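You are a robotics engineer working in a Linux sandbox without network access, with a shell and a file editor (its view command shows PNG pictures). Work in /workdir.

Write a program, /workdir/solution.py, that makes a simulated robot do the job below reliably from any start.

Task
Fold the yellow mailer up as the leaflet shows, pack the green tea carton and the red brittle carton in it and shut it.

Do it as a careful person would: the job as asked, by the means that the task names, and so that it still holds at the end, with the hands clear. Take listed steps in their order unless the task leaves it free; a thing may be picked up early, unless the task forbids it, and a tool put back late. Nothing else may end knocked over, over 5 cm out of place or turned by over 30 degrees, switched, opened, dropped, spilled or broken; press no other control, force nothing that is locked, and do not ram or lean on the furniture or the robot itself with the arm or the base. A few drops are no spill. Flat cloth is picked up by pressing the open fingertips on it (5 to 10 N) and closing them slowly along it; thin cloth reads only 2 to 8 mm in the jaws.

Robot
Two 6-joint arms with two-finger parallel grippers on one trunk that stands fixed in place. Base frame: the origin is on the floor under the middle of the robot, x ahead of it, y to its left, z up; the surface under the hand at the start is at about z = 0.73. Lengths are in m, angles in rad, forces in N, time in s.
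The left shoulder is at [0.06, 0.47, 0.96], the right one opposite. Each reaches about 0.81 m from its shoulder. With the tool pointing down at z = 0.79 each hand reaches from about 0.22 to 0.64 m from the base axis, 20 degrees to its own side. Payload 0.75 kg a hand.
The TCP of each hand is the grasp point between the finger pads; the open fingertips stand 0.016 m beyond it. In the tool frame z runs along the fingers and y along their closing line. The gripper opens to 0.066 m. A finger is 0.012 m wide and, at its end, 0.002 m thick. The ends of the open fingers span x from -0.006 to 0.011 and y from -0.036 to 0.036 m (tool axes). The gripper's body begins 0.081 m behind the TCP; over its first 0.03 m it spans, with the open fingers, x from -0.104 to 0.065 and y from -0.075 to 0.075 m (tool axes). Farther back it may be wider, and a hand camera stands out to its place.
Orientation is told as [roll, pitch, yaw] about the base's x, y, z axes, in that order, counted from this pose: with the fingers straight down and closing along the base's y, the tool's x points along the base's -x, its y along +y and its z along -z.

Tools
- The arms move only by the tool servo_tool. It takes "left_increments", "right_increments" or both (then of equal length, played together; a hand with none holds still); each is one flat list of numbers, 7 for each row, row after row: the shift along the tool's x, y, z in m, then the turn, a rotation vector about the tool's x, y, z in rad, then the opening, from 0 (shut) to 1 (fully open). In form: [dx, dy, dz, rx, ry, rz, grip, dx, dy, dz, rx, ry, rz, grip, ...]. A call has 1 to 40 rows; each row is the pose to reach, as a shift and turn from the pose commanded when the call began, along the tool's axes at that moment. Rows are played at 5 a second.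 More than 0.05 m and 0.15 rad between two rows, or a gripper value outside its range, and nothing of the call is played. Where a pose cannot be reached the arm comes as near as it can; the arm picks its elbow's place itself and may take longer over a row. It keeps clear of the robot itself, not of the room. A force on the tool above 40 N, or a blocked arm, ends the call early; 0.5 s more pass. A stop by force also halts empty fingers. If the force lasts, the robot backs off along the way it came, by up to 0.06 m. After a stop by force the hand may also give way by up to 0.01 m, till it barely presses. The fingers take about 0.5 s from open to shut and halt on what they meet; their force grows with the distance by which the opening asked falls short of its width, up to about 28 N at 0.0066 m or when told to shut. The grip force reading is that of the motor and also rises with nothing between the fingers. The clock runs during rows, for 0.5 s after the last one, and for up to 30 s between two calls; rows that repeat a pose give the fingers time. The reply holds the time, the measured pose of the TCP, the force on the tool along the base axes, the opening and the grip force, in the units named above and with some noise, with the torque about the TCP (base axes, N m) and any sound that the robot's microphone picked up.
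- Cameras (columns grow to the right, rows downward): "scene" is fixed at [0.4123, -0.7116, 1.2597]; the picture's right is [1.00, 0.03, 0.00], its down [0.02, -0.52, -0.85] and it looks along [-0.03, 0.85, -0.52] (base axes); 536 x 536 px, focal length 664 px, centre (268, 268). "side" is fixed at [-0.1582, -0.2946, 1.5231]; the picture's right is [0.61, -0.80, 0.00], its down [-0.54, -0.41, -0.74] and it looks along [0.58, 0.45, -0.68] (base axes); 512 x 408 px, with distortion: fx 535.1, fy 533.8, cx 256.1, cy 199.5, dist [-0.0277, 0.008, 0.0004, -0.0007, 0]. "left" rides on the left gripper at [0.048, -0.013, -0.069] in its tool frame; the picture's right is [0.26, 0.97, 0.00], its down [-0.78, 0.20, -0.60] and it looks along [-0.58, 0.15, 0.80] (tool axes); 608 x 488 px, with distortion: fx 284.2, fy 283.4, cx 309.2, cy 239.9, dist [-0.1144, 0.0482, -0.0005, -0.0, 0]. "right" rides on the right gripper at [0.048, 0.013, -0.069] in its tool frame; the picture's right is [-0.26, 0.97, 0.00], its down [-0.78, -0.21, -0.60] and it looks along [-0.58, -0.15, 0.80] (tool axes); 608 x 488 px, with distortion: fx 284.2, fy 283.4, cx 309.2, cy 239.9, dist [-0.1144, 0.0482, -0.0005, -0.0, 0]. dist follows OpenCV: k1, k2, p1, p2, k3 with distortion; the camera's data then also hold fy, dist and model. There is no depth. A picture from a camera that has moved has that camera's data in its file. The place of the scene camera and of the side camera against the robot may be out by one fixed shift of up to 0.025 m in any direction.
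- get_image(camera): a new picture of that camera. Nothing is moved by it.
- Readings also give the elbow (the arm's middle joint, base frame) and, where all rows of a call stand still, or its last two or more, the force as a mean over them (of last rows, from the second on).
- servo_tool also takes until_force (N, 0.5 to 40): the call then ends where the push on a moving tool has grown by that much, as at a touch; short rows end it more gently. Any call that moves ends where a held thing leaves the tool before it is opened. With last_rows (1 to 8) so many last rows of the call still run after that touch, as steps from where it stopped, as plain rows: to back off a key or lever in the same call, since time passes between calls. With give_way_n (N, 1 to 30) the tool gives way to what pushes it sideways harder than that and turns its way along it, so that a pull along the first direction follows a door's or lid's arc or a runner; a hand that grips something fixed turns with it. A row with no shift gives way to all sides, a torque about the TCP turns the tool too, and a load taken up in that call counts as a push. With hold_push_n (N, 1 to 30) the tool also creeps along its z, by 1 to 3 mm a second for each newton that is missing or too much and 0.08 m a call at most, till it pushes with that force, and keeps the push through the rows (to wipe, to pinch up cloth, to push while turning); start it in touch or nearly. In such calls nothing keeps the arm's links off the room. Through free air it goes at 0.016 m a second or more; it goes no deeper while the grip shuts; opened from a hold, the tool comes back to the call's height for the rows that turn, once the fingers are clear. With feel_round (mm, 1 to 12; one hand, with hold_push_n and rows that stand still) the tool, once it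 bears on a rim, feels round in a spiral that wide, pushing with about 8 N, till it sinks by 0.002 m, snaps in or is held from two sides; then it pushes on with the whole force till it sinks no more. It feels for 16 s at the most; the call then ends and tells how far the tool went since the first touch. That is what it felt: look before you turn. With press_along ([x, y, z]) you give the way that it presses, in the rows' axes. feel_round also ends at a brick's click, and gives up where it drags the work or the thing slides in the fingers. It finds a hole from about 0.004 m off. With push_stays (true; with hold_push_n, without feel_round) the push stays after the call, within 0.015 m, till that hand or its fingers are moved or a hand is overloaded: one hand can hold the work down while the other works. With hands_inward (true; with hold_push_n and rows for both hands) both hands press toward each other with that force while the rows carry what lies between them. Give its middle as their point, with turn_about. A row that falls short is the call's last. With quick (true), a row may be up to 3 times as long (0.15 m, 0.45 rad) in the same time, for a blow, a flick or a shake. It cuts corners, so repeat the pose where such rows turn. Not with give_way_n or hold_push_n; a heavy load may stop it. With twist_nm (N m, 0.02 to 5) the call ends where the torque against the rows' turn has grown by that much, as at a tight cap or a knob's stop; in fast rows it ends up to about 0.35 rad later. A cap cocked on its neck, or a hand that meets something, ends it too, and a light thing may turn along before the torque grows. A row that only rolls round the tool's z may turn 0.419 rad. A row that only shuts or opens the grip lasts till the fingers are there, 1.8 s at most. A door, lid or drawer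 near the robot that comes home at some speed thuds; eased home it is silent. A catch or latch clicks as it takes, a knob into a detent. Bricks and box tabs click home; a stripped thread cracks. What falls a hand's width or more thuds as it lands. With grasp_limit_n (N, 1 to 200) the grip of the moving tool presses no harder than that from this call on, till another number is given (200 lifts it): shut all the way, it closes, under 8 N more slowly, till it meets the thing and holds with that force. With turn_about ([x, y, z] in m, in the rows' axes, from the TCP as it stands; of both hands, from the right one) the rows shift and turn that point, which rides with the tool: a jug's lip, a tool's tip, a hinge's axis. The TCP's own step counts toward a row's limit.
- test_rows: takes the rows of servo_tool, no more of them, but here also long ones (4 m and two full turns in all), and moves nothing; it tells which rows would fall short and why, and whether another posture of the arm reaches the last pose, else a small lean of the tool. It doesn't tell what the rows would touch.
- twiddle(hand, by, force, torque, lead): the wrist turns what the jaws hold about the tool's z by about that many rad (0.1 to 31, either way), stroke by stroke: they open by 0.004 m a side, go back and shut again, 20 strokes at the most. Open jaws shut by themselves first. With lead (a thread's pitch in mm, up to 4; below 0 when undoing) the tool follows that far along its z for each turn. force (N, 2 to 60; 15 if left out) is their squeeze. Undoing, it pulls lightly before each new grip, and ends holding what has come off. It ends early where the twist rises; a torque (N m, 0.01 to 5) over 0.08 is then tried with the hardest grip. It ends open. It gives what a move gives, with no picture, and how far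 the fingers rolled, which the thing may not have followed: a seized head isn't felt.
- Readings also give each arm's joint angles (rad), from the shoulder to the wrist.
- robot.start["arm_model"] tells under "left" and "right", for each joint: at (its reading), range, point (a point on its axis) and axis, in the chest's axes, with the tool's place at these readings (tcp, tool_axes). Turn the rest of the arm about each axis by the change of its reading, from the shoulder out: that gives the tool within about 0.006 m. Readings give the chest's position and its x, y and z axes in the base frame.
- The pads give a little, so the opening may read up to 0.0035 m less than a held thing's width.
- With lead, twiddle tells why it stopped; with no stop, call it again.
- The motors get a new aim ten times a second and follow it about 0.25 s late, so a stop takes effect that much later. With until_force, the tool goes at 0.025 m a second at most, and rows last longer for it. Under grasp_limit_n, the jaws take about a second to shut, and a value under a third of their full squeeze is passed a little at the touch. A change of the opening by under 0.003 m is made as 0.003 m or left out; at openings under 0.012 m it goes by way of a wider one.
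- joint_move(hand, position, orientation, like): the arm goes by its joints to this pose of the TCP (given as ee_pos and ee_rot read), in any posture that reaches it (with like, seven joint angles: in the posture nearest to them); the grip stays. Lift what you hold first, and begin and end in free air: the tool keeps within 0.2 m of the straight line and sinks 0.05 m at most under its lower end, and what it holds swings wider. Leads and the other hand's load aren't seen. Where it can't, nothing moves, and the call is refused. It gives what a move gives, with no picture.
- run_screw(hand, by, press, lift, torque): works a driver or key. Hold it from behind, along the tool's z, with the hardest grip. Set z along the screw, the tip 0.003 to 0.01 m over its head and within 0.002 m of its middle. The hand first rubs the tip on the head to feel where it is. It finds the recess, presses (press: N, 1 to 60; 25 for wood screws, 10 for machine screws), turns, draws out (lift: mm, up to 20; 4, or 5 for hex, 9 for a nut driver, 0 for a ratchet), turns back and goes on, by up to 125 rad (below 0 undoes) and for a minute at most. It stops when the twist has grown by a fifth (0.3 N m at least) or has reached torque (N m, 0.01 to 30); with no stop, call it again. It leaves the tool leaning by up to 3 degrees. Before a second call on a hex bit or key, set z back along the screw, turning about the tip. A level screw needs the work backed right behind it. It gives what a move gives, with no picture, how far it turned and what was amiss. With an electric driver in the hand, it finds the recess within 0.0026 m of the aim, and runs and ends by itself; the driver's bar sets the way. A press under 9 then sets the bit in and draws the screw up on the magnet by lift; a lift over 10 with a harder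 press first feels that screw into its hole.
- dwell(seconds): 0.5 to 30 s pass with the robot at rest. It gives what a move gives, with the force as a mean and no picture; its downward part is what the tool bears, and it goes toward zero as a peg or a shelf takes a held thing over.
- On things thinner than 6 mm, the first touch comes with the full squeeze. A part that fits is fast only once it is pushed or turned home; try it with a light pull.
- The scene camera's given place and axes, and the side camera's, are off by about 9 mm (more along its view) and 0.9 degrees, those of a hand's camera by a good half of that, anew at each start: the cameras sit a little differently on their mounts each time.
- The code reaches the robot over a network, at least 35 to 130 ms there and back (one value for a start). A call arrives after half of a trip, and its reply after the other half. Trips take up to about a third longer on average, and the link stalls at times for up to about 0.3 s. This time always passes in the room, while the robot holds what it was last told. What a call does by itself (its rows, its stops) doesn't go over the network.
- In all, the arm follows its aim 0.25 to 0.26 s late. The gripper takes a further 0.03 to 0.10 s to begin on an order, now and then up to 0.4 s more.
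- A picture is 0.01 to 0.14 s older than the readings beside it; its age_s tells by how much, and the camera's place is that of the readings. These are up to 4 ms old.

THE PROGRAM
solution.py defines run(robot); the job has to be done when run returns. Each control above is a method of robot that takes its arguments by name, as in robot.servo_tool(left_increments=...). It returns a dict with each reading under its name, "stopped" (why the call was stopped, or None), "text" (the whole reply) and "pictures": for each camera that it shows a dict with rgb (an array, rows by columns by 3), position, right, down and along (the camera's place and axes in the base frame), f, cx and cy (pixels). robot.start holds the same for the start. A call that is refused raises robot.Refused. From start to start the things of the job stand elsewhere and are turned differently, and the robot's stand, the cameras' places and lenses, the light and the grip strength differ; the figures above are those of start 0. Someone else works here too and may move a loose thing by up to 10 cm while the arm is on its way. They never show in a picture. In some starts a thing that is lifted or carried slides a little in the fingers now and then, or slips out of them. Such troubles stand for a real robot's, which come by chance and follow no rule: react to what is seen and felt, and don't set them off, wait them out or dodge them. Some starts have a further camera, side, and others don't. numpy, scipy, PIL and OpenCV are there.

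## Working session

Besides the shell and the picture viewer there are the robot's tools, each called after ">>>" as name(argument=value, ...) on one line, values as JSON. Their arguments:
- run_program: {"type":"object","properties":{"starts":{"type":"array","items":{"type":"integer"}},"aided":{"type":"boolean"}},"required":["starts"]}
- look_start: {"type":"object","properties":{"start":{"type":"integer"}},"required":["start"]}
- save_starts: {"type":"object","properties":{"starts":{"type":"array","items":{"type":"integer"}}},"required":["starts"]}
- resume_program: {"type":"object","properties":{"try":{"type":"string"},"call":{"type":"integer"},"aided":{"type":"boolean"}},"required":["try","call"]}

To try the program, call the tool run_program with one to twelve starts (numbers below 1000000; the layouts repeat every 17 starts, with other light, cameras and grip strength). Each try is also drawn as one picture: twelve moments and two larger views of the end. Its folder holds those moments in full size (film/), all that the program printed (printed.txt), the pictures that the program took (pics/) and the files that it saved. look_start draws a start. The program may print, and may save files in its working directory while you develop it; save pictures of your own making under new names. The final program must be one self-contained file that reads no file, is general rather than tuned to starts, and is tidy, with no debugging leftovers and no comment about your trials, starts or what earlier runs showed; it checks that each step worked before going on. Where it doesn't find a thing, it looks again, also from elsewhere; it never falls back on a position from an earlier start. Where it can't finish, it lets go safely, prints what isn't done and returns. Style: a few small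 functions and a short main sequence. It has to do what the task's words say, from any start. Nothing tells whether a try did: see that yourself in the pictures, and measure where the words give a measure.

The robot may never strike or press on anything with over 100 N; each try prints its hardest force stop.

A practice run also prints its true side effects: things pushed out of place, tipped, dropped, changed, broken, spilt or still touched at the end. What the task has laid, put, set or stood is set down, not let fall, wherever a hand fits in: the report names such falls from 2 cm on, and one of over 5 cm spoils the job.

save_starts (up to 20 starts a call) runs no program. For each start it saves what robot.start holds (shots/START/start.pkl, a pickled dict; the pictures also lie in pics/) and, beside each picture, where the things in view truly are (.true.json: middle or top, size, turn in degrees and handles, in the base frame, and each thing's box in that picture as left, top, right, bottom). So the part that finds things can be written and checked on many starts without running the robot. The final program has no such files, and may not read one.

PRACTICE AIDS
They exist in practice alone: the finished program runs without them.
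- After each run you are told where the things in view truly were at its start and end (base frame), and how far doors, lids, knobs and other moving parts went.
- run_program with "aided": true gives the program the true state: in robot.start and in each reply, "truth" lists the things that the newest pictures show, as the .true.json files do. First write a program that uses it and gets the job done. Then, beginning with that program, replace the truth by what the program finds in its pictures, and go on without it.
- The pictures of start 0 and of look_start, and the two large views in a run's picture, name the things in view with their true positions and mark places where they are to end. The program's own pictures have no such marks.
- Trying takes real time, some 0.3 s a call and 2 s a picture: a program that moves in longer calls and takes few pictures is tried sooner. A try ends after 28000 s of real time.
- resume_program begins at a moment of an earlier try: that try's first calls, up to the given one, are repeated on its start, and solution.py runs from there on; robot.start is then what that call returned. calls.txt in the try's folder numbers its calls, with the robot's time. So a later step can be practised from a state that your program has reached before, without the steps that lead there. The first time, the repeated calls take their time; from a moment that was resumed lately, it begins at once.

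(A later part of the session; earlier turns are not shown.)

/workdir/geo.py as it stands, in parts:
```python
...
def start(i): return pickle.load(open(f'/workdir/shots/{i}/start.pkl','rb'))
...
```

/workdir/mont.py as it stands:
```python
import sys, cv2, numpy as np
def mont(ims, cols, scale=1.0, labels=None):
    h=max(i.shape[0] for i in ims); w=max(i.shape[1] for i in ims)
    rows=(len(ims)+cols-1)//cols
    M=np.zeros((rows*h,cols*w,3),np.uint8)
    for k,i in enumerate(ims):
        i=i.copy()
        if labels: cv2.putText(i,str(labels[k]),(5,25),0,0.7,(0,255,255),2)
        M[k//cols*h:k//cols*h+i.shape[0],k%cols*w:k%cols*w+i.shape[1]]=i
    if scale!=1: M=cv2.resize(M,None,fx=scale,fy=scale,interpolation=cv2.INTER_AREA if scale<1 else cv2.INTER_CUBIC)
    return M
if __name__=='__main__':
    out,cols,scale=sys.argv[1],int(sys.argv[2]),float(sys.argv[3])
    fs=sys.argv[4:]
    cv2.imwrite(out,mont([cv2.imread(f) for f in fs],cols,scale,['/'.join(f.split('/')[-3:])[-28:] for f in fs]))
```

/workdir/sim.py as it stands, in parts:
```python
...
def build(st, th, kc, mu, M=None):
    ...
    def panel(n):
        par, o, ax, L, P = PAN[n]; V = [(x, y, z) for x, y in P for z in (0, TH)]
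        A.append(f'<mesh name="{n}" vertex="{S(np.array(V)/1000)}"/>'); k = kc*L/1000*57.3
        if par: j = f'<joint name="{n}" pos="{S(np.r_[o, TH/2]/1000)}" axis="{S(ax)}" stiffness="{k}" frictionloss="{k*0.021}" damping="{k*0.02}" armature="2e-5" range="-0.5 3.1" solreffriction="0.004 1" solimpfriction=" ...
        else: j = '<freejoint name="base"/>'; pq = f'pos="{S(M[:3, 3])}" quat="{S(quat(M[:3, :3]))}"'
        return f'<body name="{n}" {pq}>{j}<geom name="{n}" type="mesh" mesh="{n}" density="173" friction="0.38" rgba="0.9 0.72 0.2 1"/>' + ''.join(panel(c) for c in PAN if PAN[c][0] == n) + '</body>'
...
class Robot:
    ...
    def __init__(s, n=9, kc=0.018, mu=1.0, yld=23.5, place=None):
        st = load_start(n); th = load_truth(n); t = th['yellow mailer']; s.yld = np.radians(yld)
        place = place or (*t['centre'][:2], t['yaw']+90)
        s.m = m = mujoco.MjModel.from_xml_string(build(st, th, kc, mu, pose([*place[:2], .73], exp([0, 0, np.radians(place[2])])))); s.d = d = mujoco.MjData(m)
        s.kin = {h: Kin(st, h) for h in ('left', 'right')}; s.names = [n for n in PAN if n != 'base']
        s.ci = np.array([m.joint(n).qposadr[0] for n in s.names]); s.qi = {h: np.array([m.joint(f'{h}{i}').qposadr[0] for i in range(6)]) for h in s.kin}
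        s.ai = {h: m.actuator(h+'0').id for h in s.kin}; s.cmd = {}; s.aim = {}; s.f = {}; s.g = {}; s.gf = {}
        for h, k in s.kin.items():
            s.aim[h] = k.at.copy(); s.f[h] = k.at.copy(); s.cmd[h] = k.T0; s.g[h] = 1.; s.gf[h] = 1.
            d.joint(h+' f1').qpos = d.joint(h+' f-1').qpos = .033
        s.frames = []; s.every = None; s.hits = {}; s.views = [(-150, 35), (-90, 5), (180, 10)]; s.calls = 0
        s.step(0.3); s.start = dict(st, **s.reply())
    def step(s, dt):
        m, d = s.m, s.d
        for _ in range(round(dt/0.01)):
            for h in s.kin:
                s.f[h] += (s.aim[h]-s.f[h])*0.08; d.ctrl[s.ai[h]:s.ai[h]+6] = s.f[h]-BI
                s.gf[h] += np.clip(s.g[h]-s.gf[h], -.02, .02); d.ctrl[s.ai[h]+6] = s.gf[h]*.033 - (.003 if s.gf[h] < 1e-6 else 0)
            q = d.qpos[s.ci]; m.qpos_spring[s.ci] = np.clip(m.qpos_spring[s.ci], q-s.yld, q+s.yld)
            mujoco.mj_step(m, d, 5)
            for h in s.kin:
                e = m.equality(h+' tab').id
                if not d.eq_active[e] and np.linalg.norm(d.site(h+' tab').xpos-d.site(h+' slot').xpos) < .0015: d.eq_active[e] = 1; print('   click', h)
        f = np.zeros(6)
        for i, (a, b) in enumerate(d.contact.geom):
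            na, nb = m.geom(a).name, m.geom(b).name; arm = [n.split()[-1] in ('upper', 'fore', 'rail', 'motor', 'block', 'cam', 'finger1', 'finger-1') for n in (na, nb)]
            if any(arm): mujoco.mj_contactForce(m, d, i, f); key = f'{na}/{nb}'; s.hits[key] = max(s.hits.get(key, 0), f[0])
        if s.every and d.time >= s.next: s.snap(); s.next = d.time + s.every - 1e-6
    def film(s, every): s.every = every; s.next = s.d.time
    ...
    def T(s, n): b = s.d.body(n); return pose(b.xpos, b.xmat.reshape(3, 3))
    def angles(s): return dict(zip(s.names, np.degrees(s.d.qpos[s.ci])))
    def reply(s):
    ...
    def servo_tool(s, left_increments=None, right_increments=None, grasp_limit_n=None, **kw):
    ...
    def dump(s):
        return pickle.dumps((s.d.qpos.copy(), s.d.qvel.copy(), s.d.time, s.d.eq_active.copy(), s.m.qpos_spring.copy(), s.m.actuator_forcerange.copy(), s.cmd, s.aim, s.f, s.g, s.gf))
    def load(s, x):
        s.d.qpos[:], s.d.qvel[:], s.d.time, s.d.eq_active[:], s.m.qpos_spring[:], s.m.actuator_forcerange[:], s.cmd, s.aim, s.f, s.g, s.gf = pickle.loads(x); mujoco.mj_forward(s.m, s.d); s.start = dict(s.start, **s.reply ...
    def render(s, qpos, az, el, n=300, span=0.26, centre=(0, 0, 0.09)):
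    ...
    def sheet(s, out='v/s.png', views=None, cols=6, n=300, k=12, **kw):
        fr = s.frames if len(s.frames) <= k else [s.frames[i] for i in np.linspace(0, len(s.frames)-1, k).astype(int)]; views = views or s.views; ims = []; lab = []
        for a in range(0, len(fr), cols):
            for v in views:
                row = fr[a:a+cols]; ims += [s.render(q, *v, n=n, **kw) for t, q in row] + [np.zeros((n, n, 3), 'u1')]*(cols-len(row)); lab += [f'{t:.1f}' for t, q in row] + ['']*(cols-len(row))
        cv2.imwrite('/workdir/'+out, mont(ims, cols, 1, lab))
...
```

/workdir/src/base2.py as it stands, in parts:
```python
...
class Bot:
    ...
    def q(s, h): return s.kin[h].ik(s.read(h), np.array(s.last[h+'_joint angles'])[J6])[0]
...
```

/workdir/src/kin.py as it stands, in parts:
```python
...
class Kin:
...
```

View /workdir/v/s.png

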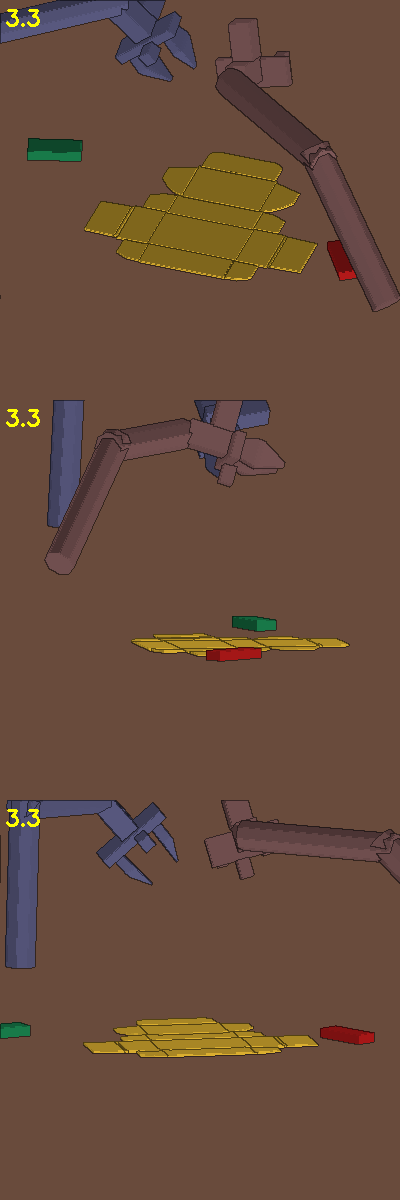

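```bash
cd /workdir && python3 - <<'EOF'
s=open('sim.py').read()
s=s.replace('''priority="1" mass="0.02"/>\'''','''priority="1" mass="0.02" contype="{2 if h == "left" else 4}" conaffinity="{5 if h == "left" else 3}"/>\'''')
s=s.replace('''contype="{2 if h == "left" else 4}" conaffinity="{5 if h == "left" else 3}"''','''contype="{ct}" conaffinity="{7-ct}"''').replace("k = Kin(st, h); x = '';","k = Kin(st, h); x = ''; ct = 2 if h == 'left' else 4;")
open('sim.py','w').write(s)
EOF
mkdir -p p && cat > p/a_geom.py <<'EOF'
"""Folds the yellow mailer, packs the two cartons in it and shuts it.

The mailer's frame has its origin under the middle of the floor panel, x toward the lid and y to
the left. Places on the mailer are given in mm and degrees for its left half and mirrored for the right.
"""
from collections import namedtuple

import cv2
import numpy as np
from scipy.optimize import least_squares
from scipy.spatial.transform import Rotation

TABLE = 0.73
BOARD = 2.6
OPENING = 0.066
SIDES = {'left': 1, 'right': -1}
OTHER = {'left': 'right', 'right': 'left'}


class Trouble(Exception):
    """A step did not work out."""


# ---------------------------------------------------------------- geometry

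def exp(vector):
    return cv2.Rodrigues(np.asarray(vector, float))[0]


def log(matrix):
    return Rotation.from_matrix(matrix).as_rotvec()


def pose(place=(0, 0, 0), turn=np.eye(3)):
    result = np.eye(4)
    result[:3, :3], result[:3, 3] = turn, place
    return result


def inv(frame):
    return pose(-frame[:3, :3].T @ frame[:3, 3], frame[:3, :3].T)


def apply(frame, points):
    return np.asarray(points) @ frame[:3, :3].T + frame[:3, 3]


def gap(a, b):
    """Shift and turn that lead from pose b to pose a."""
    return np.r_[a[:3, 3] - b[:3, 3], log(a[:3, :3] @ b[:3, :3].T)]


def about(axis, degrees, point=(0, 0, 0)):
    """The turn about an axis through a point (mm)."""
    turn, point = exp(np.radians(degrees) * np.asarray(axis)), np.asarray(point) / 1000
    return pose(point - turn @ point, turn)


def on_table(x, y, degrees):
    return pose([x, y, TABLE], exp([0, 0, np.radians(degrees)]))


def heading(frame):
    return np.degrees(np.arctan2(frame[1, 0], frame[0, 0]))


# ---------------------------------------------------------------- the mailer

Panel = namedtuple('Panel', 'parent hinge axis outline')


def both_halves(half):
    return half + [(x, -y) for x, y in reversed(half)]


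def make_panels():
    panels = {
        'floor': Panel(None, None, None, both_halves([(-56.5, 93.2), (56.5, 93.2)])),
        'front wall': Panel('floor', (-56.5, 0), (0, 1, 0), both_halves(
            [(-110.5, 0.1), (-112, 5.3), (-115.8, 9.1), (-121, 10.5), (-121, 90), (-56.5, 90)])),
        'back wall': Panel('floor', (56.5, 0), (0, -1, 0), both_halves([(56.5, 90), (121.5, 90)])),
        'lid': Panel('back wall', (121.5, 0), (0, -1, 0), both_halves([(121.5, 82), (231.4, 82)])),
        'tuck flap': Panel('lid', (231.4, 0), (0, -1, 0), both_halves(
            [(231.4, 77.5), (269, 77.5), (279.5, 74.7), (287.2, 67), (290, 56.5)]))}
    ear = [(60, 90), (60, 138), (63, 142), (104, 142), (117, 117), (119, 90)]
    for side, sign in SIDES.items():
        for name, parent, outline in (
                ('front ear', 'front wall', [(-x, y) for x, y in reversed(ear)]),
                ('back ear', 'back wall', ear),
                ('outer wall', 'floor', [(-57.5, 93.2), (-57.5, 158.3), (57.5, 158.3), (57.5, 93.2)]),
                ('wall top', side + ' outer wall', [(-53.8, 158.3), (-53.8, 165), (53.8, 165), (53.8, 158.3)]),
                ('inner wall', side + ' wall top', [(-53.8, 165), (-51, 228.4), (51, 228.4), (53.8, 165)]),
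                ('lid wing', 'lid', [(124.6, 82), (127.5, 95), (134.6, 108), (147.8, 122), (170, 138),
                                     (205, 138), (224, 82)])):
            outline = [(x, sign * y) for x, y in outline][::sign]
            panels[f'{side} {name}'] = Panel(parent, (0, outline[0][1]), (sign, 0, 0), outline)
    return panels


PANELS = make_panels()
CREASES = list(PANELS)[1:]


def panel_frames(place, angles):
    """For each panel, the frame that takes points of the flat blank to where they are now."""
    frames = {'floor': place}
    for name in CREASES:
        parent, hinge, axis, _ = PANELS[name]
        frames[name] = frames[parent] @ about(axis, angles.get(name, 0), (*hinge, BOARD / 2))
    return frames


EOF
cat > p/b_arm.py <<'EOF'
# ---------------------------------------------------------------- the arms

JOINTS = [0, 1, 3, 4, 5, 6]
STIFFNESS = np.array([100, 265, 227, 40, 80, 20.])
PLAY = np.array([.006, .011, .007, .003, .002, .004])
SAG = np.array([0, -.007, .002, 0, 0, 0])
POINTING_DOWN = np.diag([-1., 1., -1.])

Key = namedtuple('Key', 'pose grip push step')


def camera_pose(picture):
    axes = np.array([picture['right'], picture['down'], picture['along']]).T
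    return pose(picture['position'], Rotation.from_matrix(axes).as_matrix())


class Arm:
    """One arm's kinematics, its calibration and what it was last told."""

    def __init__(self, start, side):
        model, chest = start['arm_model'][side], np.array(start['chest position'])
        self.side = side
        self.home = np.array(model['at'])[JOINTS]
        self.limits = np.array(model['range'])[JOINTS].T + [[0.02], [-0.02]]
        self.points = np.array(model['point'])[JOINTS] + chest
        self.axes = np.array(model['axis'])[JOINTS]
        self.axes /= np.linalg.norm(self.axes, axis=1)[:, None]
        self.tool = pose(model['tcp'] + chest, Rotation.from_matrix(np.array(model['tool_axes']).T).as_matrix())
        self.offsets = np.zeros(6)
        self.grip = min(1., start[side + '_width'] / OPENING)
        self.read(start)
        self.restart()
        self.mount = inv(self.reading) @ camera_pose(start['pictures'][side])

    def read(self, reply):
        turn = Rotation.from_euler('xyz', reply[self.side + '_ee_rot']).as_matrix() @ POINTING_DOWN
        self.reading = pose(reply[self.side + '_ee_pos'], turn)
        self.joints = self.solve(self.reading, np.array(reply[self.side + '_joint angles'])[JOINTS], 0.1)[0]
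        self.width = reply[self.side + '_width']

    def restart(self):
        """Takes the measured pose as the commanded one."""
        self.command, self.goal = self.reading, self.joints + self.offsets
        self.lead, self.push = np.zeros(6), np.zeros(3)

    def chain(self, joints):
        """The tool's pose and the Jacobian."""
        frame, points, axes = np.eye(4), [], []
        for point, axis, angle in zip(self.points, self.axes, joints - self.home):
            points.append(apply(frame, point))
            axes.append(frame[:3, :3] @ axis)
            turn = exp(axis * angle)
            frame = frame @ pose(point - turn @ point, turn)
        frame = frame @ self.tool
        return frame, np.r_[np.cross(axes, frame[:3, 3] - points).T, np.transpose(axes)]

    def forward(self, joints):
        return self.chain(joints)[0]

    def solve(self, target, joints, slack=0.):
        """The joints for a pose, near the given ones, and whether they reach it."""
        for _ in range(50):
            frame, jacobian = self.chain(joints)
            miss = gap(target, frame)
            if np.abs(miss).max() < 1e-5:
                return joints, True
            change = np.linalg.solve(jacobian.T @ jacobian + 1e-5 * np.eye(6), jacobian.T @ miss)
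            joints = joints + change * min(1, 0.3 / np.abs(change).max())
            joints = np.clip(joints, self.limits[0] - slack, self.limits[1] + slack)
        return joints, False

    def posture(self, target):
        """Joints for a pose with the wrist bent down, whatever the present ones are."""
        for roll in (0, 2, -2):
            joints, reached = self.solve(target, np.array([0.9, 0.5, 1.2, 0, 1.2, roll]))
            if reached and abs(joints[3]) < 2.2:
                return joints
        raise Trouble(f'the {self.side} hand cannot reach {target[:3, 3].round(3)}')

    def where(self):
        return self.forward(self.joints + self.offsets)

    def route(self, keys):
        """Rows (joints, grip, push) through the keys: straight, or by the joints for a key with no step."""
        rows, joints, grip, push = [], self.goal, self.grip, self.push
        for key in keys:
            begin = self.forward(joints)
            if key.step is None:
                way = [joints, self.posture(key.pose)]
            else:
                way, change = [joints], gap(key.pose, begin)
                count = max(1, int(np.ceil(max(np.linalg.norm(change[:3]) / key.step, np.linalg.norm(change[3:]) / 0.12))))
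                for part in np.outer(np.arange(1, count + 1) / count, change):
                    reached, found = self.solve(pose(begin[:3, 3] + part[:3], exp(part[3:]) @ begin[:3, :3]), way[-1])
                    if not found:
                        raise Trouble(f'the {self.side} hand cannot reach {key.pose[:3, 3].round(3)}')
                    way.append(reached)
            way = [row for a, b in zip(way, way[1:]) for row in self.between(a, b)]
            for part, row in zip(np.arange(1, len(way) + 1) / len(way), way):
                rows.append((row, grip + part * (key.grip - grip), push + part * (key.push - push)))
            joints, grip, push = rows[-1]
        return rows

    def between(self, a, b):
        """Evenly spaced joints from a to b, close enough for the rows' limits."""
        for count in range(max(1, int(np.abs(b - a).max() / 0.2)), 200):
            way = np.linspace(a, b, count + 1)
            poses = [self.forward(joints) for joints in way]
            steps = np.array([gap(p, q) for p, q in zip(poses, poses[1:])])
            if np.linalg.norm(steps[:, :3], axis=1).max() < 0.038 and np.linalg.norm(steps[:, 3:], axis=1).max() < 0.125:
                break
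        return list(way[1:])

    def increments(self, rows):
        """The rows as servo_tool takes them, led on for the joints' friction, their sag and the push."""
        numbers, origin = [], inv(self.command)
        for joints, self.grip, self.push in rows:
            self.lead = np.clip(self.lead + 3 * (joints - self.goal), -PLAY, PLAY)
            self.goal = joints
            strain = self.chain(joints)[1][:3].T @ self.push / STIFFNESS
            self.command = self.forward(joints - self.offsets + self.lead + SAG + strain)
            step = origin @ self.command
            numbers += [*step[:3, 3], *log(step[:3, :3]), np.clip(self.grip, 0, 1)]
        return [float(number) for number in numbers]


def key(side, frame, tip, toward, lean, spin=0, grip=0., finger=0, push=(0, 0, 0), step=12):
    """A pose of the hand with a fingertip at a place (mm) in a frame; mirrored for the right side.

    The fingers point down, leaning toward an azimuth. With spin 0 or 180 the jaws lie in the plane of
    the lean, and finger is 1 for the lower tip, -1 for the upper one and 0 for the middle between them.
    """
    mirror = np.diag([1, SIDES[side], 1])
    turn = (about((0, 0, 1), toward - 90) @ about((1, 0, 0), lean))[:3, :3] @ POINTING_DOWN @ exp([0, 0, np.radians(spin)])
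    point = np.array([0.003, -finger * np.cos(np.radians(spin)) * (grip * OPENING / 2 + 0.0005), 0.016])
    local = pose(mirror @ (np.array(tip) / 1000 - turn @ point), mirror @ turn @ mirror)
    return Key(frame @ local, grip, frame[:3, :3] @ mirror @ push, step and step / 1000)


class Cell:
    """The robot and what is known of the mailer."""

    def __init__(self, robot):
        self.robot, self.reply = robot, robot.start
        self.arms = {side: Arm(robot.start, side) for side in SIDES}
        self.place, self.angles = None, dict.fromkeys(CREASES, 0.)

    def frames(self, **changes):
        return panel_frames(self.place, {**self.angles, **changes})

    def move(self, options=None, **keys):
        """Takes one hand or both through their keys."""
        routes = {side: self.arms[side].route(way) for side, way in keys.items()}
        length = max(map(len, routes.values()))
        for first in range(0, length, 40):
            rows = {side + '_increments': self.arms[side].increments((route + route[-1:] * length)[first:min(length, first + 40)])
                    for side, route in routes.items()}
            self.reply = self.robot.servo_tool(**rows, **(options or {}))
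            for arm in self.arms.values():
                arm.read(self.reply)
            if self.reply['stopped']:
                for side in routes:
                    self.arms[side].restart()
                raise Trouble(self.reply['stopped'])


EOF
cat > p/dev.py <<'EOF'
# ---- development helpers
import pickle, time, os
np.set_printoptions(precision=1, suppress=True, linewidth=200)
class Spy:
    "counts calls and logs pictures"
    def __init__(s, robot, n=0): s.r = robot; s.start = robot.start; s.Refused = robot.Refused; s.n = n; s.known = {}; s.note(robot.start); s.t0 = time.time()
    def note(s, r):
        s.fresh = [t['name'] for t in r.get('truth', [])]
        for t in r.get('truth', []): s.known[t['name']] = t
    def __getattr__(s, k):
        def f(**kw):
            r = getattr(s.r, k)(**kw); s.n += 1; s.note(r)
            extra = [l for l in r['text'].split('\n') if l and not l.startswith(('t:', 'left_', 'right_', 'chest', 'left joints', 'right joints'))]
            if extra and k != 'get_image': print('TEXT', s.n, extra)
            return r
        return f
def short(n): return ''.join(w[0] for w in n.split()).upper() if ' ' in n else n
def use_truth(cell, place=True):
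    K = cell.robot.known; m = K['yellow mailer']
    if place: cell.place = on_table(*m['centre'][:2], m['yaw'] + 90)
    for n in CREASES:
        if 'yellow mailer ' + n in K: cell.angles[n] = K['yellow mailer ' + n]['now']
def say(cell, label='', side=None):
    K = cell.robot.known; m = K.get('yellow mailer'); s = ''
    if side:
        a = cell.arms[side]; t = [.003, 0, .016]; p = apply(inv(cell.place) @ a.where(), t)*1000
        s = f"tip {p} err {p - apply(inv(cell.place) @ a.forward(a.goal), t)*1000} w {a.width*1000:.0f}"
    ang = ' '.join(f"{short(n)}{'' if 'yellow mailer '+n in cell.robot.fresh else '?'} {K['yellow mailer '+n]['now']:.{int(abs(K['yellow mailer '+n]['now']) < 10)}f}" for n in CREASES if abs(K.get('yellow mailer '+n, {'now': 0})['now']) > 0.45)
    print(cell.robot.n, f"t{cell.reply['t']:.0f}", label, s, m and f"| {np.array(m['centre'][:2])*1000} {m['yaw']+90:.0f}{' tilt %.0f' % m['tilt'] if m['tilt'] > .5 else ''} |", ang, flush=True)
def keep(cell, name):
    if hasattr(cell.robot.r, 'dump'): return
    d = {k: v for k, v in cell.__dict__.items() if k not in ('robot', 'arms')}
    pickle.dump((d, {h: a.__dict__ for h, a in cell.arms.items()}, cell.robot.n, cell.robot.known), open(name + '.state', 'wb')); print('STATE', name, 'at call', cell.robot.n)
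def back(robot, path):
    d, arms, n, known = pickle.load(open(path, 'rb')); cell = Cell.__new__(Cell); cell.__dict__.update(d); cell.arms = {}
    for h in arms: cell.arms[h] = Arm.__new__(Arm); cell.arms[h].__dict__.update(arms[h])
    cell.robot = Spy(robot, n); cell.robot.known = {**known, **cell.robot.known}
    return cell


EOF
cat > t1.py <<'EOF'
import sim
for f in 'a_geom b_arm dev'.split(): exec(open(f'/workdir/p/{f}.py').read())
r = sim.Robot(9, place=(0.34, 0.12, 0)); cell = Cell(Spy(r)); use_truth(cell); M = cell.place
r.film(1)
L = lambda *a, **k: key('left', M, *a, **k); R = lambda *a, **k: key('right', M, *a, **k)
cell.move(right=[R((0, 70, 60), -70, 35, 180, step=None), R((0, 70, 2.6), -70, 35, 180), R((0, 70, 2.6), -70, 35, 180, push=(0, 0, -12))],
          left=[L((187, 150, 30), -90, 10, 0, 1, 1, step=None)]); say(cell, 'hold', 'right')
def lift(side, F, spin):
    K = lambda y, z, lean, push=(0, 0, 0), step=4: key(side, F, (0, y, z), -90, lean, spin, 1, 1, push, step)
    cell.move(**{side: [K(8, 10, 10, step=15), K(8, 0, 10, (0, 0, -3)), K(0, 0, 10, (0, -2, -3)), K(0, 0, 10, (0, -5, -3)), K(0, 2, 10, (0, -4, 0), 2), K(-1, 10, 10, (0, -4, 0), 2)]}); say(cell, 'up', side)
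    cell.move(**{side: [K(0, 5, 10, (0, -2, 0)), K(10, 4, 10)]}); say(cell, 'off', side)
    cell.move(**{side: [K(8, 0, 18, (0, 0, -3)), K(0, 0, 18, (0, -2, -3)), K(0, 0, 18, (0, -4, -3)), K(0, 3, 22, (0, -4, 0), 2), K(-1, 12, 45, (0, -3, 0), 2), K(-18, 16, 55)]}); say(cell, 'under', side)
lift('left', M @ pose((.187, .138, 0)), 0)
cell.move(left=[key('left', cell.frames(**{'back wall': a, 'lid': 10})['lid'], (187, 118, 8), -90, 55, 0, 1, 1) for a in range(5, 55, 10)]); say(cell, 'swing', 'left')
r.sheet(views=[(-170, 25), (90, 10)], span=.3, centre=(.06, 0, .09)); print({k: round(v, 1) for k, v in r.hits.items()})
EOF
python3 t1.py
```

```text
1 t6 hold tip [ -0.7 -70.6   3.1] err [-0.7 -0.6  0.5] w -2 | [340.3 120.6] -0 | 
2 t10 up tip [188.2 102.5  17.1] err [ 1.2 -1.5  1.3] w 66 | [341.7 120.7] -1 | LLW 11
3 t11 off tip [186.9 114.6   9.9] err [-0.1 -0.4  0.1] w 66 | [342.  120.8] -1 | Traceback (most recent call last):
  File "/workdir/t1.py", line 13, in <module>
    lift('left', M @ pose((.187, .138, 0)), 0)
    ~~~~^^^^^^^^^^^^^^^^^^^^^^^^^^^^^^^^^^^^^^
  File "/workdir/t1.py", line 12, in lift
    cell.move(**{side: [K(8, 0, 18, (0, 0, -3)), K(0, 0, 18, (0, -2, -3)), K(0, 0, 18, (0, -4, -3)), K(0, 3, 22, (0, -4, 0), 2), K(-1, 12, 45, (0, -3, 0), 2), K(-18, 16, 55)]}); say(cell, 'under', side)
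    ~~~~~~~~~^^^^^^^^^^^^^^^^^^^^^^^^^^^^^^^^^^^^^^^^^^^^^^^^^^^^^^^^^^^^^^^^^^^^^^^^^^^^^^^^^^^^^^^^^^^^^^^^^^^^^^^^^^^^^^^^^^^^^^^^^^^^^^^^^^^^^^^^^^^^^^^^^^^^^^^^^^^^^^^^^^^
  File "<string>", line 153, in move
  File "<string>", line 96, in route
Trouble: the left hand cannot reach [0.5 0.2 0.8]
```

View /workdir/v/s.png

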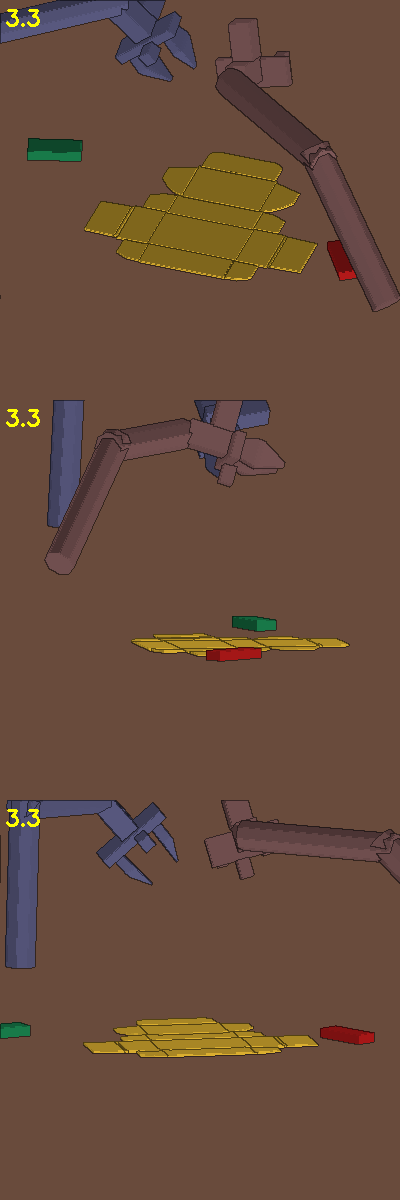

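```bash
cd /workdir && cat > t2.py <<'EOF'
import sim
for f in 'a_geom b_arm dev'.split(): exec(open(f'/workdir/p/{f}.py').read())
r = sim.Robot(9, place=(0.36, 0.10, 0)); cell = Cell(Spy(r)); use_truth(cell); M = cell.place
for side in SIDES:
  a = cell.arms[side]; a.limits[:, 5] = [-9, 9]
  for tip in ((0, 90, 15), (0, 90, 110), (0, 230, 0)):
    for az in (-90, -70):
      for spin in (0, 180):
        s = ''
        for lean in (0, 15, 30, 45, 60, 75):
            try: q = a.posture(key(side, M, tip, az, lean, spin).pose); q[5] = (q[5]+np.pi) % (2*np.pi)-np.pi; s += ' |%4.0f%4.0f%5.0f' % tuple(np.degrees(q[3:]))
            except Trouble: s += ' |      -      '
        print(f'{side:5} {str(tip):13} {az} {spin:3}', s)
EOF
python3 t2.py
```

```text
left  (0, 90, 15)   -90   0  |  -0  42 -137 |  25  29 -164 |  65  29  152 |  91  41  121 | 100  57  105 | -78 -74  -84
left  (0, 90, 15)   -90 180  |   0  42   43 |  25  30   16 |  63  29  -27 |  89  41  -58 |  99  57  -74 | 101  73  -82
left  (0, 90, 15)   -70   0  |  -0  42 -117 |  20  23 -138 |  89  17  150 |      -       | -47 -58  -87 | -48 -79  -95
left  (0, 90, 15)   -70 180  |   0  42   63 |  20  23   41 |  86  17  -29 | 124  35  -72 |      -       |      -      
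left  (0, 90, 110)  -90   0  |  -0  56 -137 |  17  44 -155 |  44  38  176 |  72  43  145 |  90  56  123 |  98  72  109
left  (0, 90, 110)  -90 180  |   0  57   43 |  17  45   25 |  44  39   -4 |  71  43  -35 |  89  56  -57 |  98  72  -70
left  (0, 90, 110)  -70   0  |  -0  56 -117 |  12  38 -129 |  44  24 -163 |  97  28  141 | -58 -47  -69 | -51 -70  -83
left  (0, 90, 110)  -70 180  |   0  57   63 |  12  39   50 |  44  25   16 |  96  28  -39 | 120  47  -68 |      -      
left  (0, 230, 0)   -90   0  |  -0  29 -155 |  35  26  164 |  63  34  129 |  73  47  110 |  76  62  100 |  76  76   95
left  (0, 230, 0)   -90 180  |   0  30   25 |  34  27  -15 |  62  34  -50 |  73  48  -68 |  76  62  -78 |  76  76  -84
left  (0, 230, 0)   -70   0  |  -0  30 -135 |  40  18  180 |  90  26  123 | 103  43   99 | -77 -61  -93 | -81 -76  -99
left  (0, 230, 0)   -70 180  |   0  30   45 |  39  19    0 |  87  26  -55 | 102  43  -80 | 102  60  -92 |  98  76  -98
right (0, 90, 15)   -90   0  |  -0  69 -122 |  12  46 -132 |  39  30 -160 |  86  28  152 | 114  42  122 | -55 -60  -70
right (0, 90, 15)   -90 180  |   0  69   58 |  12  47   47 |  39  30   20 |  84  29  -26 | 112  42  -57 | 124  60  -69
right (0, 90, 15)   -70   0  |  -0  69 -102 |   5  42 -106 |  24  18 -125 |      -       | -26 -37  -78 |      -      
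right (0, 90, 15)   -70 180  |   0  69   78 |   5  42   73 |  25  18   53 | 125  14  -48 |      -       | -22 -59   96
right (0, 90, 110)  -90   0  |  -0  80 -122 |  10  57 -130 |  29  40 -148 |  66  31  175 | 102  39  138 | -60 -55  -61
right (0, 90, 110)  -90 180  |   0  81   58 |  10  58   50 |  29  40   32 |  65  32   -4 | 100  39  -41 | 119  55  -60
right (0, 90, 110)  -70   0  |  -0  81 -102 |   4  54 -105 |  15  30 -115 |  72  12 -173 | -36 -26  -66 |      -      
right (0, 90, 110)  -70 180  |   0  81   78 |   4  54   74 |  15  30   63 |  71  12    7 |      -       | -25 -50  101
right (0, 230, 0)   -90   0  |  -0  46 -131 |  22  30 -154 |  64  26  160 |  97  37  124 | 108  54  107 | -68 -72  -82
right (0, 230, 0)   -90 180  |   0  47   48 |  21  31   26 |  63  27  -19 |  95  37  -55 | 107  54  -72 | 111  71  -81
right (0, 230, 0)   -70   0  |  -0  46 -111 |  14  25 -126 |  85  13  161 |      -       | -37 -54  -85 |      -      
right (0, 230, 0)   -70 180  |   0  46   68 |  15  25   52 |  83  14  -18 | -47 -31  109 |      -       |      -      
```

```bash
cd /workdir && sed -i 's/damping="{k\*0.02}"/damping="{k*0.035}"/' sim.py && cat > p/x1.py <<'EOF'
def hold(cell, side, x, y, toward, lean, spin):
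    K = lambda z, **k: key(side, cell.place, (x, y, z), toward, lean, spin, **k)
    return [K(60, step=None), K(10, step=25), K(BOARD, step=5), K(BOARD, push=(0, 0, -6)), K(BOARD, push=(0, 0, -13))]
def lift(cell, side, F, spin):
    K = lambda y, z, lean, push=(0, 0, 0), step=4: key(side, F, (0, y, z), -90, lean, spin, 1, 1, push, step)
    cell.move(**{side: [K(8, 10, 10, step=15), K(8, 0, 10, (0, 0, -3)), K(0, 0, 10, (0, -2, -3)), K(0, 0, 10, (0, -5, -3)), K(0, 2, 10, (0, -4, 0), 2), K(-1, 10, 10, (0, -4, 0), 2)]}); say(cell, 'up', side)
    cell.move(**{side: [K(0, 5, 10, (0, -2, 0)), K(10, 4, 10)]}); say(cell, 'off', side)
    cell.move(**{side: [K(8, 0, 18, (0, 0, -3)), K(0, 0, 18, (0, -2, -3)), K(0, 0, 18, (0, -4, -3)), K(0, 3, 22, (0, -4, 0), 2), K(-1, 12, 45, (0, -3, 0), 2), K(-18, 16, 55)]}); say(cell, 'under', side)
def lid_test(cell):
    M = cell.place
    cell.move(right=hold(cell, 'right', -10, 70, -80, 40, 180), left=[key('left', M, (187, 150, 30), -90, 10, 180, 1, 1, step=None)]); say(cell, 'hold', 'right')
    use_truth(cell); M = cell.place
    lift(cell, 'left', M @ pose((.187, .138, 0)), 180); keep(cell, 'under')
def lid_test2(cell):
    use_truth(cell)
    W = lambda a, l, z=8, g=1, y=118: key('left', cell.frames(**{'back wall': a, 'lid': l})['lid'], (187, y, z), -90, 60, 180, g, 1)
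    cell.move(left=[W(a, min(a, 10)) for a in range(5, 55, 10)]); say(cell, 'swing', 'left')
    cell.move(left=[W(a, 10) for a in (60, 75, 90, 105)]); say(cell, 'swing', 'left')
    cell.move(left=[W(a, 10, z=0) for a in (90, 75, 60)]); say(cell, 'back', 'left')
EOF
cat > t1.py <<'EOF'
import sim
for f in 'a_geom b_arm dev x1'.split(): exec(open(f'/workdir/p/{f}.py').read())
r = sim.Robot(9, place=(0.34, 0.11, 0)); cell = Cell(Spy(r)); use_truth(cell); M = cell.place
try: lid_test(cell); r.film(1); lid_test2(cell)
finally: r.sheet(views=[(-170, 25), (90, 10)], span=.3, centre=(.06, 0, .09)); print({k: round(float(v), 1) for k, v in r.hits.items()})
EOF
python3 t1.py
```

```text
1 t4 hold tip [-10.2 -70.1   3.2] err [-0.2 -0.1  0.6] w -2 | [340.2 110.3] -0 | 
2 t8 up tip [187.7 102.   17. ] err [ 0.7 -2.1  1.2] w 66 | [341.4 110.2] -1 | LLW 11
3 t9 off tip [186.9 114.6   9.9] err [-0.1 -0.4  0.1] w 66 | [341.7 110.2] -1 | LLW 0.9
4 t15 under tip [190.9 109.4  42.1] err [ 3.9  8.7 -1.3] w 66 | [344.  109.9] -2 | LLW 15
5 t18 swing tip [110.8 101.2 121.4] err [ 0. -0. -0.] w 66 | [346.4 109.4] -4 | LLW 13
{'base/right finger1': 10.1, 'base/right finger-1': 8.1, 'table/left finger1': 8.2, 'left lid wing/left finger1': 4.4}Traceback (most recent call last):
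  File "/workdir/t1.py", line 4, in <module>
    try: lid_test(cell); r.film(1); lid_test2(cell)
                                    ~~~~~~~~~^^^^^^
  File "<string>", line 18, in lid_test2
  File "<string>", line 153, in move
  File "<string>", line 96, in route
Trouble: the left hand cannot reach [0.3 0.2 0.9]
```

View /workdir/v/s.png

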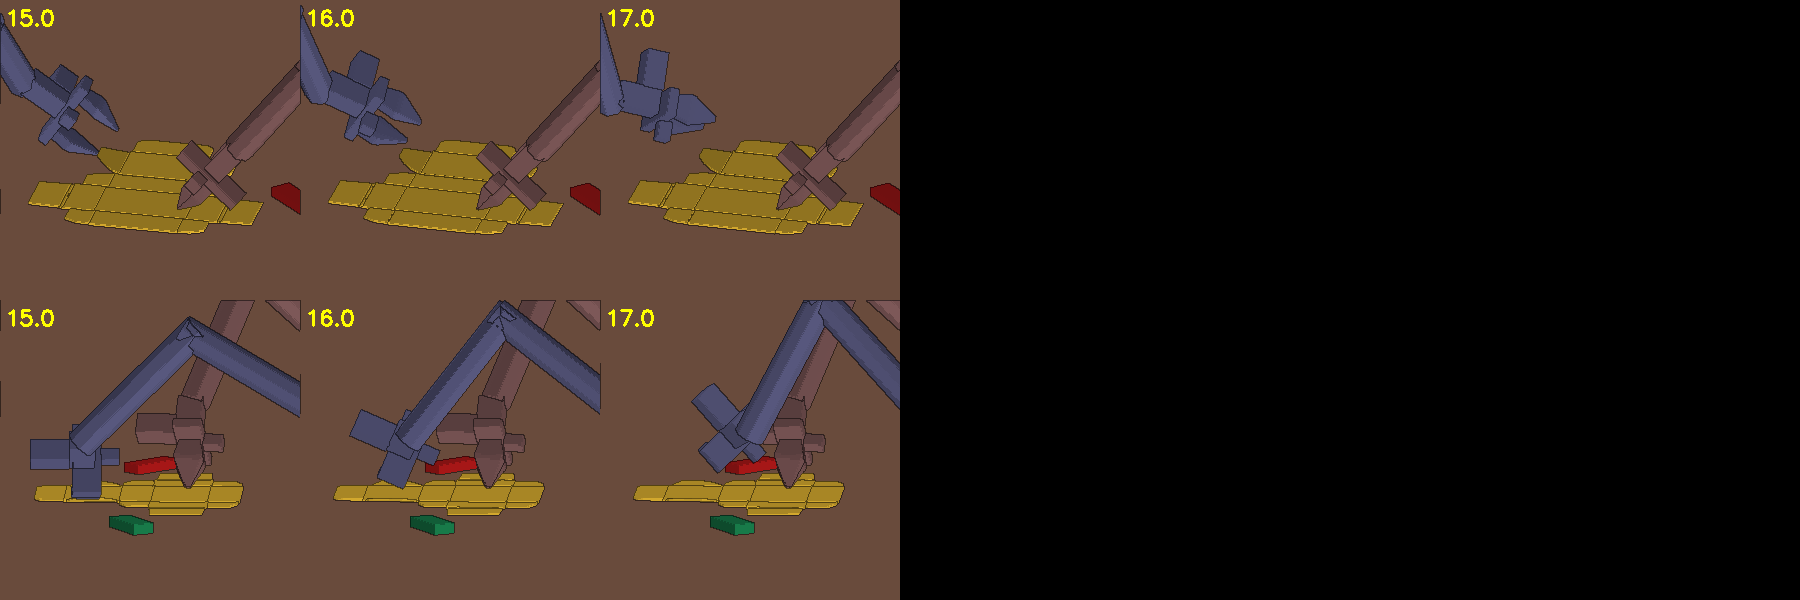

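```bash
cd /workdir && cat > t1.py <<'EOF'
import sim
for f in 'a_geom b_arm dev x1'.split(): exec(open(f'/workdir/p/{f}.py').read())
r = sim.Robot(9, place=(0.34, 0.11, 0)); cell = Cell(Spy(r)); use_truth(cell); M = cell.place
st = r.step; n = [0]
def step(dt):
    st(dt); n[0] += 1
    if r.d.time > 4.5 and n[0] % 3 == 0:
        e = apply(inv(r.T('left f1')), apply(r.T('left lid wing'), [.187, .138, 0])); e2 = r.kin['left'].T0
        print(f'{r.d.time:.1f}', (e*1000-[3, 0, 16]).round(1), round(r.angles()['left lid wing'], 1), end=' ; ')
r.step = step
lid_test(cell)
EOF
python3 t1.py
```

```text
1 t4 hold tip [-10.2 -70.1   3.2] err [-0.2 -0.1  0.6] w -2 | [340.2 110.3] -0 | 
4.8 [ 0.2 -6.5 14.6] -0.0 ; 5.1 [-1.  -7.2  5.9] -0.0 ; 5.4 [-1.4 -8.2  1.8] -0.0 ; 5.7 [-1.4 -8.2  1.8] -0.0 ; 6.0 [-1.2 -6.9  1.5] -0.0 ; 6.3 [-2.   0.1  0.4] 0.1 ; 6.6 [-2.   0.1  0.4] 1.2 ; 6.9 [-2.   0.1  0.5] 5.8 ; 7.2 [-2.   0.2  0.5] 8.6 ; 7.5 [-2.1  0.2  0.5] 10.6 ; 7.8 [-2.1  0.2  0.5] 10.9 ; 2 t8 up tip [187.7 102.   17. ] err [ 0.7 -2.1  1.2] w 66 | [341.4 110.2] -1 | LLW 11
8.1 [-2.1  0.2  0.5] 11.0 ; 8.4 [-2.1  0.2  0.6] 9.3 ; 8.7 [-4.3 -1.2  5.6] 1.0 ; 9.0 [-4.1 -9.8  4.7] 0.9 ; 9.3 [ -3.8 -11.4   5.3] 0.9 ; 3 t9 off tip [186.9 114.6   9.9] err [-0.1 -0.4  0.1] w 66 | [341.7 110.2] -1 | LLW 0.9
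9.6 [ -4.  -11.3   5. ] 0.9 ; 9.9 [ -5.1 -11.6   2.8] 0.8 ; 10.2 [-4.  -9.2  3. ] 0.8 ; 10.5 [-5.5 -4.6  1.3] 0.8 ; 10.8 [-5.4 -4.4  1.3] 0.7 ; 11.1 [-5.4  0.1  0.5] 0.2 ; 11.4 [-5.4  0.1  0.5] 2.3 ; 11.7 [-5.4  0.1  0.5] 4.0 ; 12.0 [-5.4  0.2  0.5] 5.2 ; 12.3 [-5.5  0.2  0.5] 6.4 ; 12.6 [-5.5  0.3  0.5] 7.7 ; 12.9 [-5.5  0.3  0.5] 10.0 ; 13.2 [-5.5  0.4  0.4] 11.8 ; 13.5 [-5.5  0.4  0.4] 12.0 ; 13.8 [-5.5  0.4  0.4] 12.5 ; 14.1 [-5.5  0.4  0.5] 13.5 ; 14.4 [-5.5  0.4  0.7] 14.4 ; 14.7 [-5.5  0.4  0.7] 14.8 ; 4 t15 under tip [190.9 109.4  42.1] err [ 3.9  8.7 -1.3] w 66 | [344.  109.9] -2 | LLW 15
```

```bash
cd /workdir && python3 - <<'EOF'
s=open('sim.py').read()
s=s.replace('stiffness="{k}" frictionloss="{k*0.021}" damping="{k*0.035}" armature="2e-5" range="-0.5 3.1" solreffriction="0.004 1" solimpfriction="0.99 0.999 0.001"','stiffness="{3*k}" damping="{k*0.03}" armature="2e-5" range="-1.5 3.1"')
s=s.replace("m.qpos_spring[s.ci] = np.clip(m.qpos_spring[s.ci], q-s.yld, q+s.yld)","s.rest = np.clip(s.rest, q-[[s.yld], [.0105]], q+[[s.yld], [.0105]]); m.qpos_spring[s.ci] = (s.rest[0]+2*s.rest[1])/3")
s=s.replace("s.frames = [];","s.rest = np.zeros((2, len(s.ci))); s.frames = [];").replace("s.m.qpos_spring.copy()","s.rest").replace("s.m.qpos_spring[:]","s.rest")
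open('sim.py','w').write(s)
EOF
cat > p/x1.py <<'EOF'
def hold(cell, side, x, y, toward, lean, spin, grip=0):
    K = lambda z, **k: key(side, cell.place, (x, y, z), toward, lean, spin, grip, **k)
    return [K(60, step=None), K(10, step=25), K(BOARD, step=5), K(BOARD, push=(0, 0, -6)), K(BOARD, push=(0, 0, -13))]
def lift(cell, side, F, spin):
    K = lambda y, z, lean, push=(0, 0, 0), step=4: key(side, F, (0, y, z), -90, lean, spin, 1, 1, push, step)
    cell.move(**{side: [K(8, 10, 10, step=15), K(8, 0, 10, (0, 0, -3)), K(0, 0, 10, (0, -2, -3)), K(0, 0, 10, (0, -5, -3)), K(0, 2, 10, (0, -4, 0), 2), K(-1, 12, 10, (0, -4, 0), 2)]}); say(cell, 'up', side)
    cell.move(**{side: [K(0, 5, 10, (0, -2, 0)), K(10, 4, 10)]}); say(cell, 'off', side)
    cell.move(**{side: [K(8, 0, 15, (0, 0, -3)), K(0, 0, 15, (0, -2, -3)), K(0, 0, 15, (0, -4, -3)), K(0, 3, 20, (0, -4, 0), 2), K(-1, 12, 45, (0, -3, 0), 2), K(-18, 16, 55)]}); say(cell, 'under', side)
def lid_test(cell):
    M = cell.place
    cell.move(right=hold(cell, 'right', -10, 70, -90, 35, 90, 0.8), left=[key('left', M, (187, 150, 30), -90, 10, 180, 1, 1, step=None)]); say(cell, 'hold', 'right')
    use_truth(cell); M = cell.place
    lift(cell, 'left', M @ pose((.187, .138, 0)), 180); keep(cell, 'under')
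def lid_test2(cell):
    use_truth(cell)
    W = lambda a, l, z=8, g=1, y=118, lean=60, az=-90, f=1, **k: key('left', cell.frames(**{'back wall': a, 'lid': l})['lid'], (187, y, z), az, lean, 180, g, f, **k)
    cell.move(left=[W(a, min(a, 10)) for a in range(5, 45, 10)]); say(cell, 'swing', 'left')
    cell.move(left=[W(50, 8, z=0, y=105, lean=88, az=-100), W(55, 5, z=0, y=80, lean=90, az=-110)]); say(cell, 'swing', 'left')
    cell.move(left=[W(55, 5, z=0, y=80, lean=90, az=-110, g=g) for g in (0.5, 0.05, 0, 0)]); say(cell, 'pinch', 'left')
    P = lambda a, l, g=0: W(a, l, z=1.3, y=80, lean=90, az=-110, f=0, g=g, step=8)
    for a, l in ((70, -15), (80, -35), (95, -50), (112, -55), (88, -31)):
        cell.move(left=[P(a, l)]); say(cell, f'{a} {l}', 'left')
    cell.move(left=[P(88, -31, 0.6)]*3); say(cell, 'open', 'left')
    cell.move(left=[W(88, -31, z=1.3, y=170, lean=90, az=-110, f=0, g=0.6, step=30)]); say(cell, 'out', 'left'); keep(cell, 'lid')
EOF
cat > t1.py <<'EOF'
import sim
for f in 'a_geom b_arm dev x1'.split(): exec(open(f'/workdir/p/{f}.py').read())
r = sim.Robot(9); cell = Cell(Spy(r)); use_truth(cell); M = cell.place
try: lid_test(cell); r.film(1); lid_test2(cell)
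finally: r.sheet(views=[(-170, 25), (90, 10)], span=.3, centre=(.06, 0, .09)); print({k: round(float(v), 1) for k, v in r.hits.items()})
EOF
python3 t1.py
```

```text
1 t5 hold tip [ -9.7 -69.6   5.3] err [0.3 0.4 2.7] w 53 | [336.2 109.5] 11 | 
2 t9 up tip [187.1 102.4  18.7] err [ 0.1 -1.7  0.8] w 66 | [337.3 109.5] 10 | LLW 13
3 t11 off tip [187.  114.9   9.8] err [-0.  -0.1  0. ] w 66 | [337.5 109.5] 10 | LLW 1.0
4 t16 under tip [192.5 109.5  41.9] err [ 5.5  8.7 -1.6] w 66 | [340.5 109.6] 9 | LLW 15
5 t18 swing tip [130.8 101.2 110.1] err [ 0. -0. -0.] w 66 | [343.1 109.7] 7 | LLW 15
6 t20 swing tip [ 98.6  80.  127.4] err [0. 0. 0.] w 66 | [343.1 109.8] 7 | LLW 15
7 t22 pinch tip [127.2  80.  110.9] err [-0.  0.  0.] w -2 | [343.1 109.8] 7 | LLW 15
8 t23 70 -15 tip [116.5  80.2 116. ] err [ 0.2  0.2 -0. ] w -2 | [343.1 109.8] 7 | LLW 15
9 t24 80 -35 tip [114.1  80.  111.6] err [-0. -0.  0.] w -2 | [343.1 109.8] 7 | LLW 15
10 t25 95 -50 tip [ 97.2  80.  112.4] err [ 0. -0.  0.] w -2 | [343.1 109.8] 7 | LLW 15
11 t27 112 -55 tip [ 67.9  80.  116.5] err [ 0. -0.  0.] w -2 | [343.1 109.8] 7 | LLW 15
12 t28 88 -31 tip [ 94.4  80.  121.2] err [-0.  0. -0.] w -2 | [343.1 109.8] 7 | LLW 15
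13 t29 open tip [ 94.5  80.  121.2] err [ 0.  0. -0.] w 40 | [343.2 109.8] 7 | LLW 15
14 t30 out tip [ 94.5 169.9 121.2] err [ 0.  -0.1 -0. ] w 40 | [343.2 109.8] 7 | LLW 15
{'base/right finger-1': 4.8, 'base/right finger1': 7.4, 'table/left finger1': 10.0, 'left lid wing/left finger1': 6.7}
```

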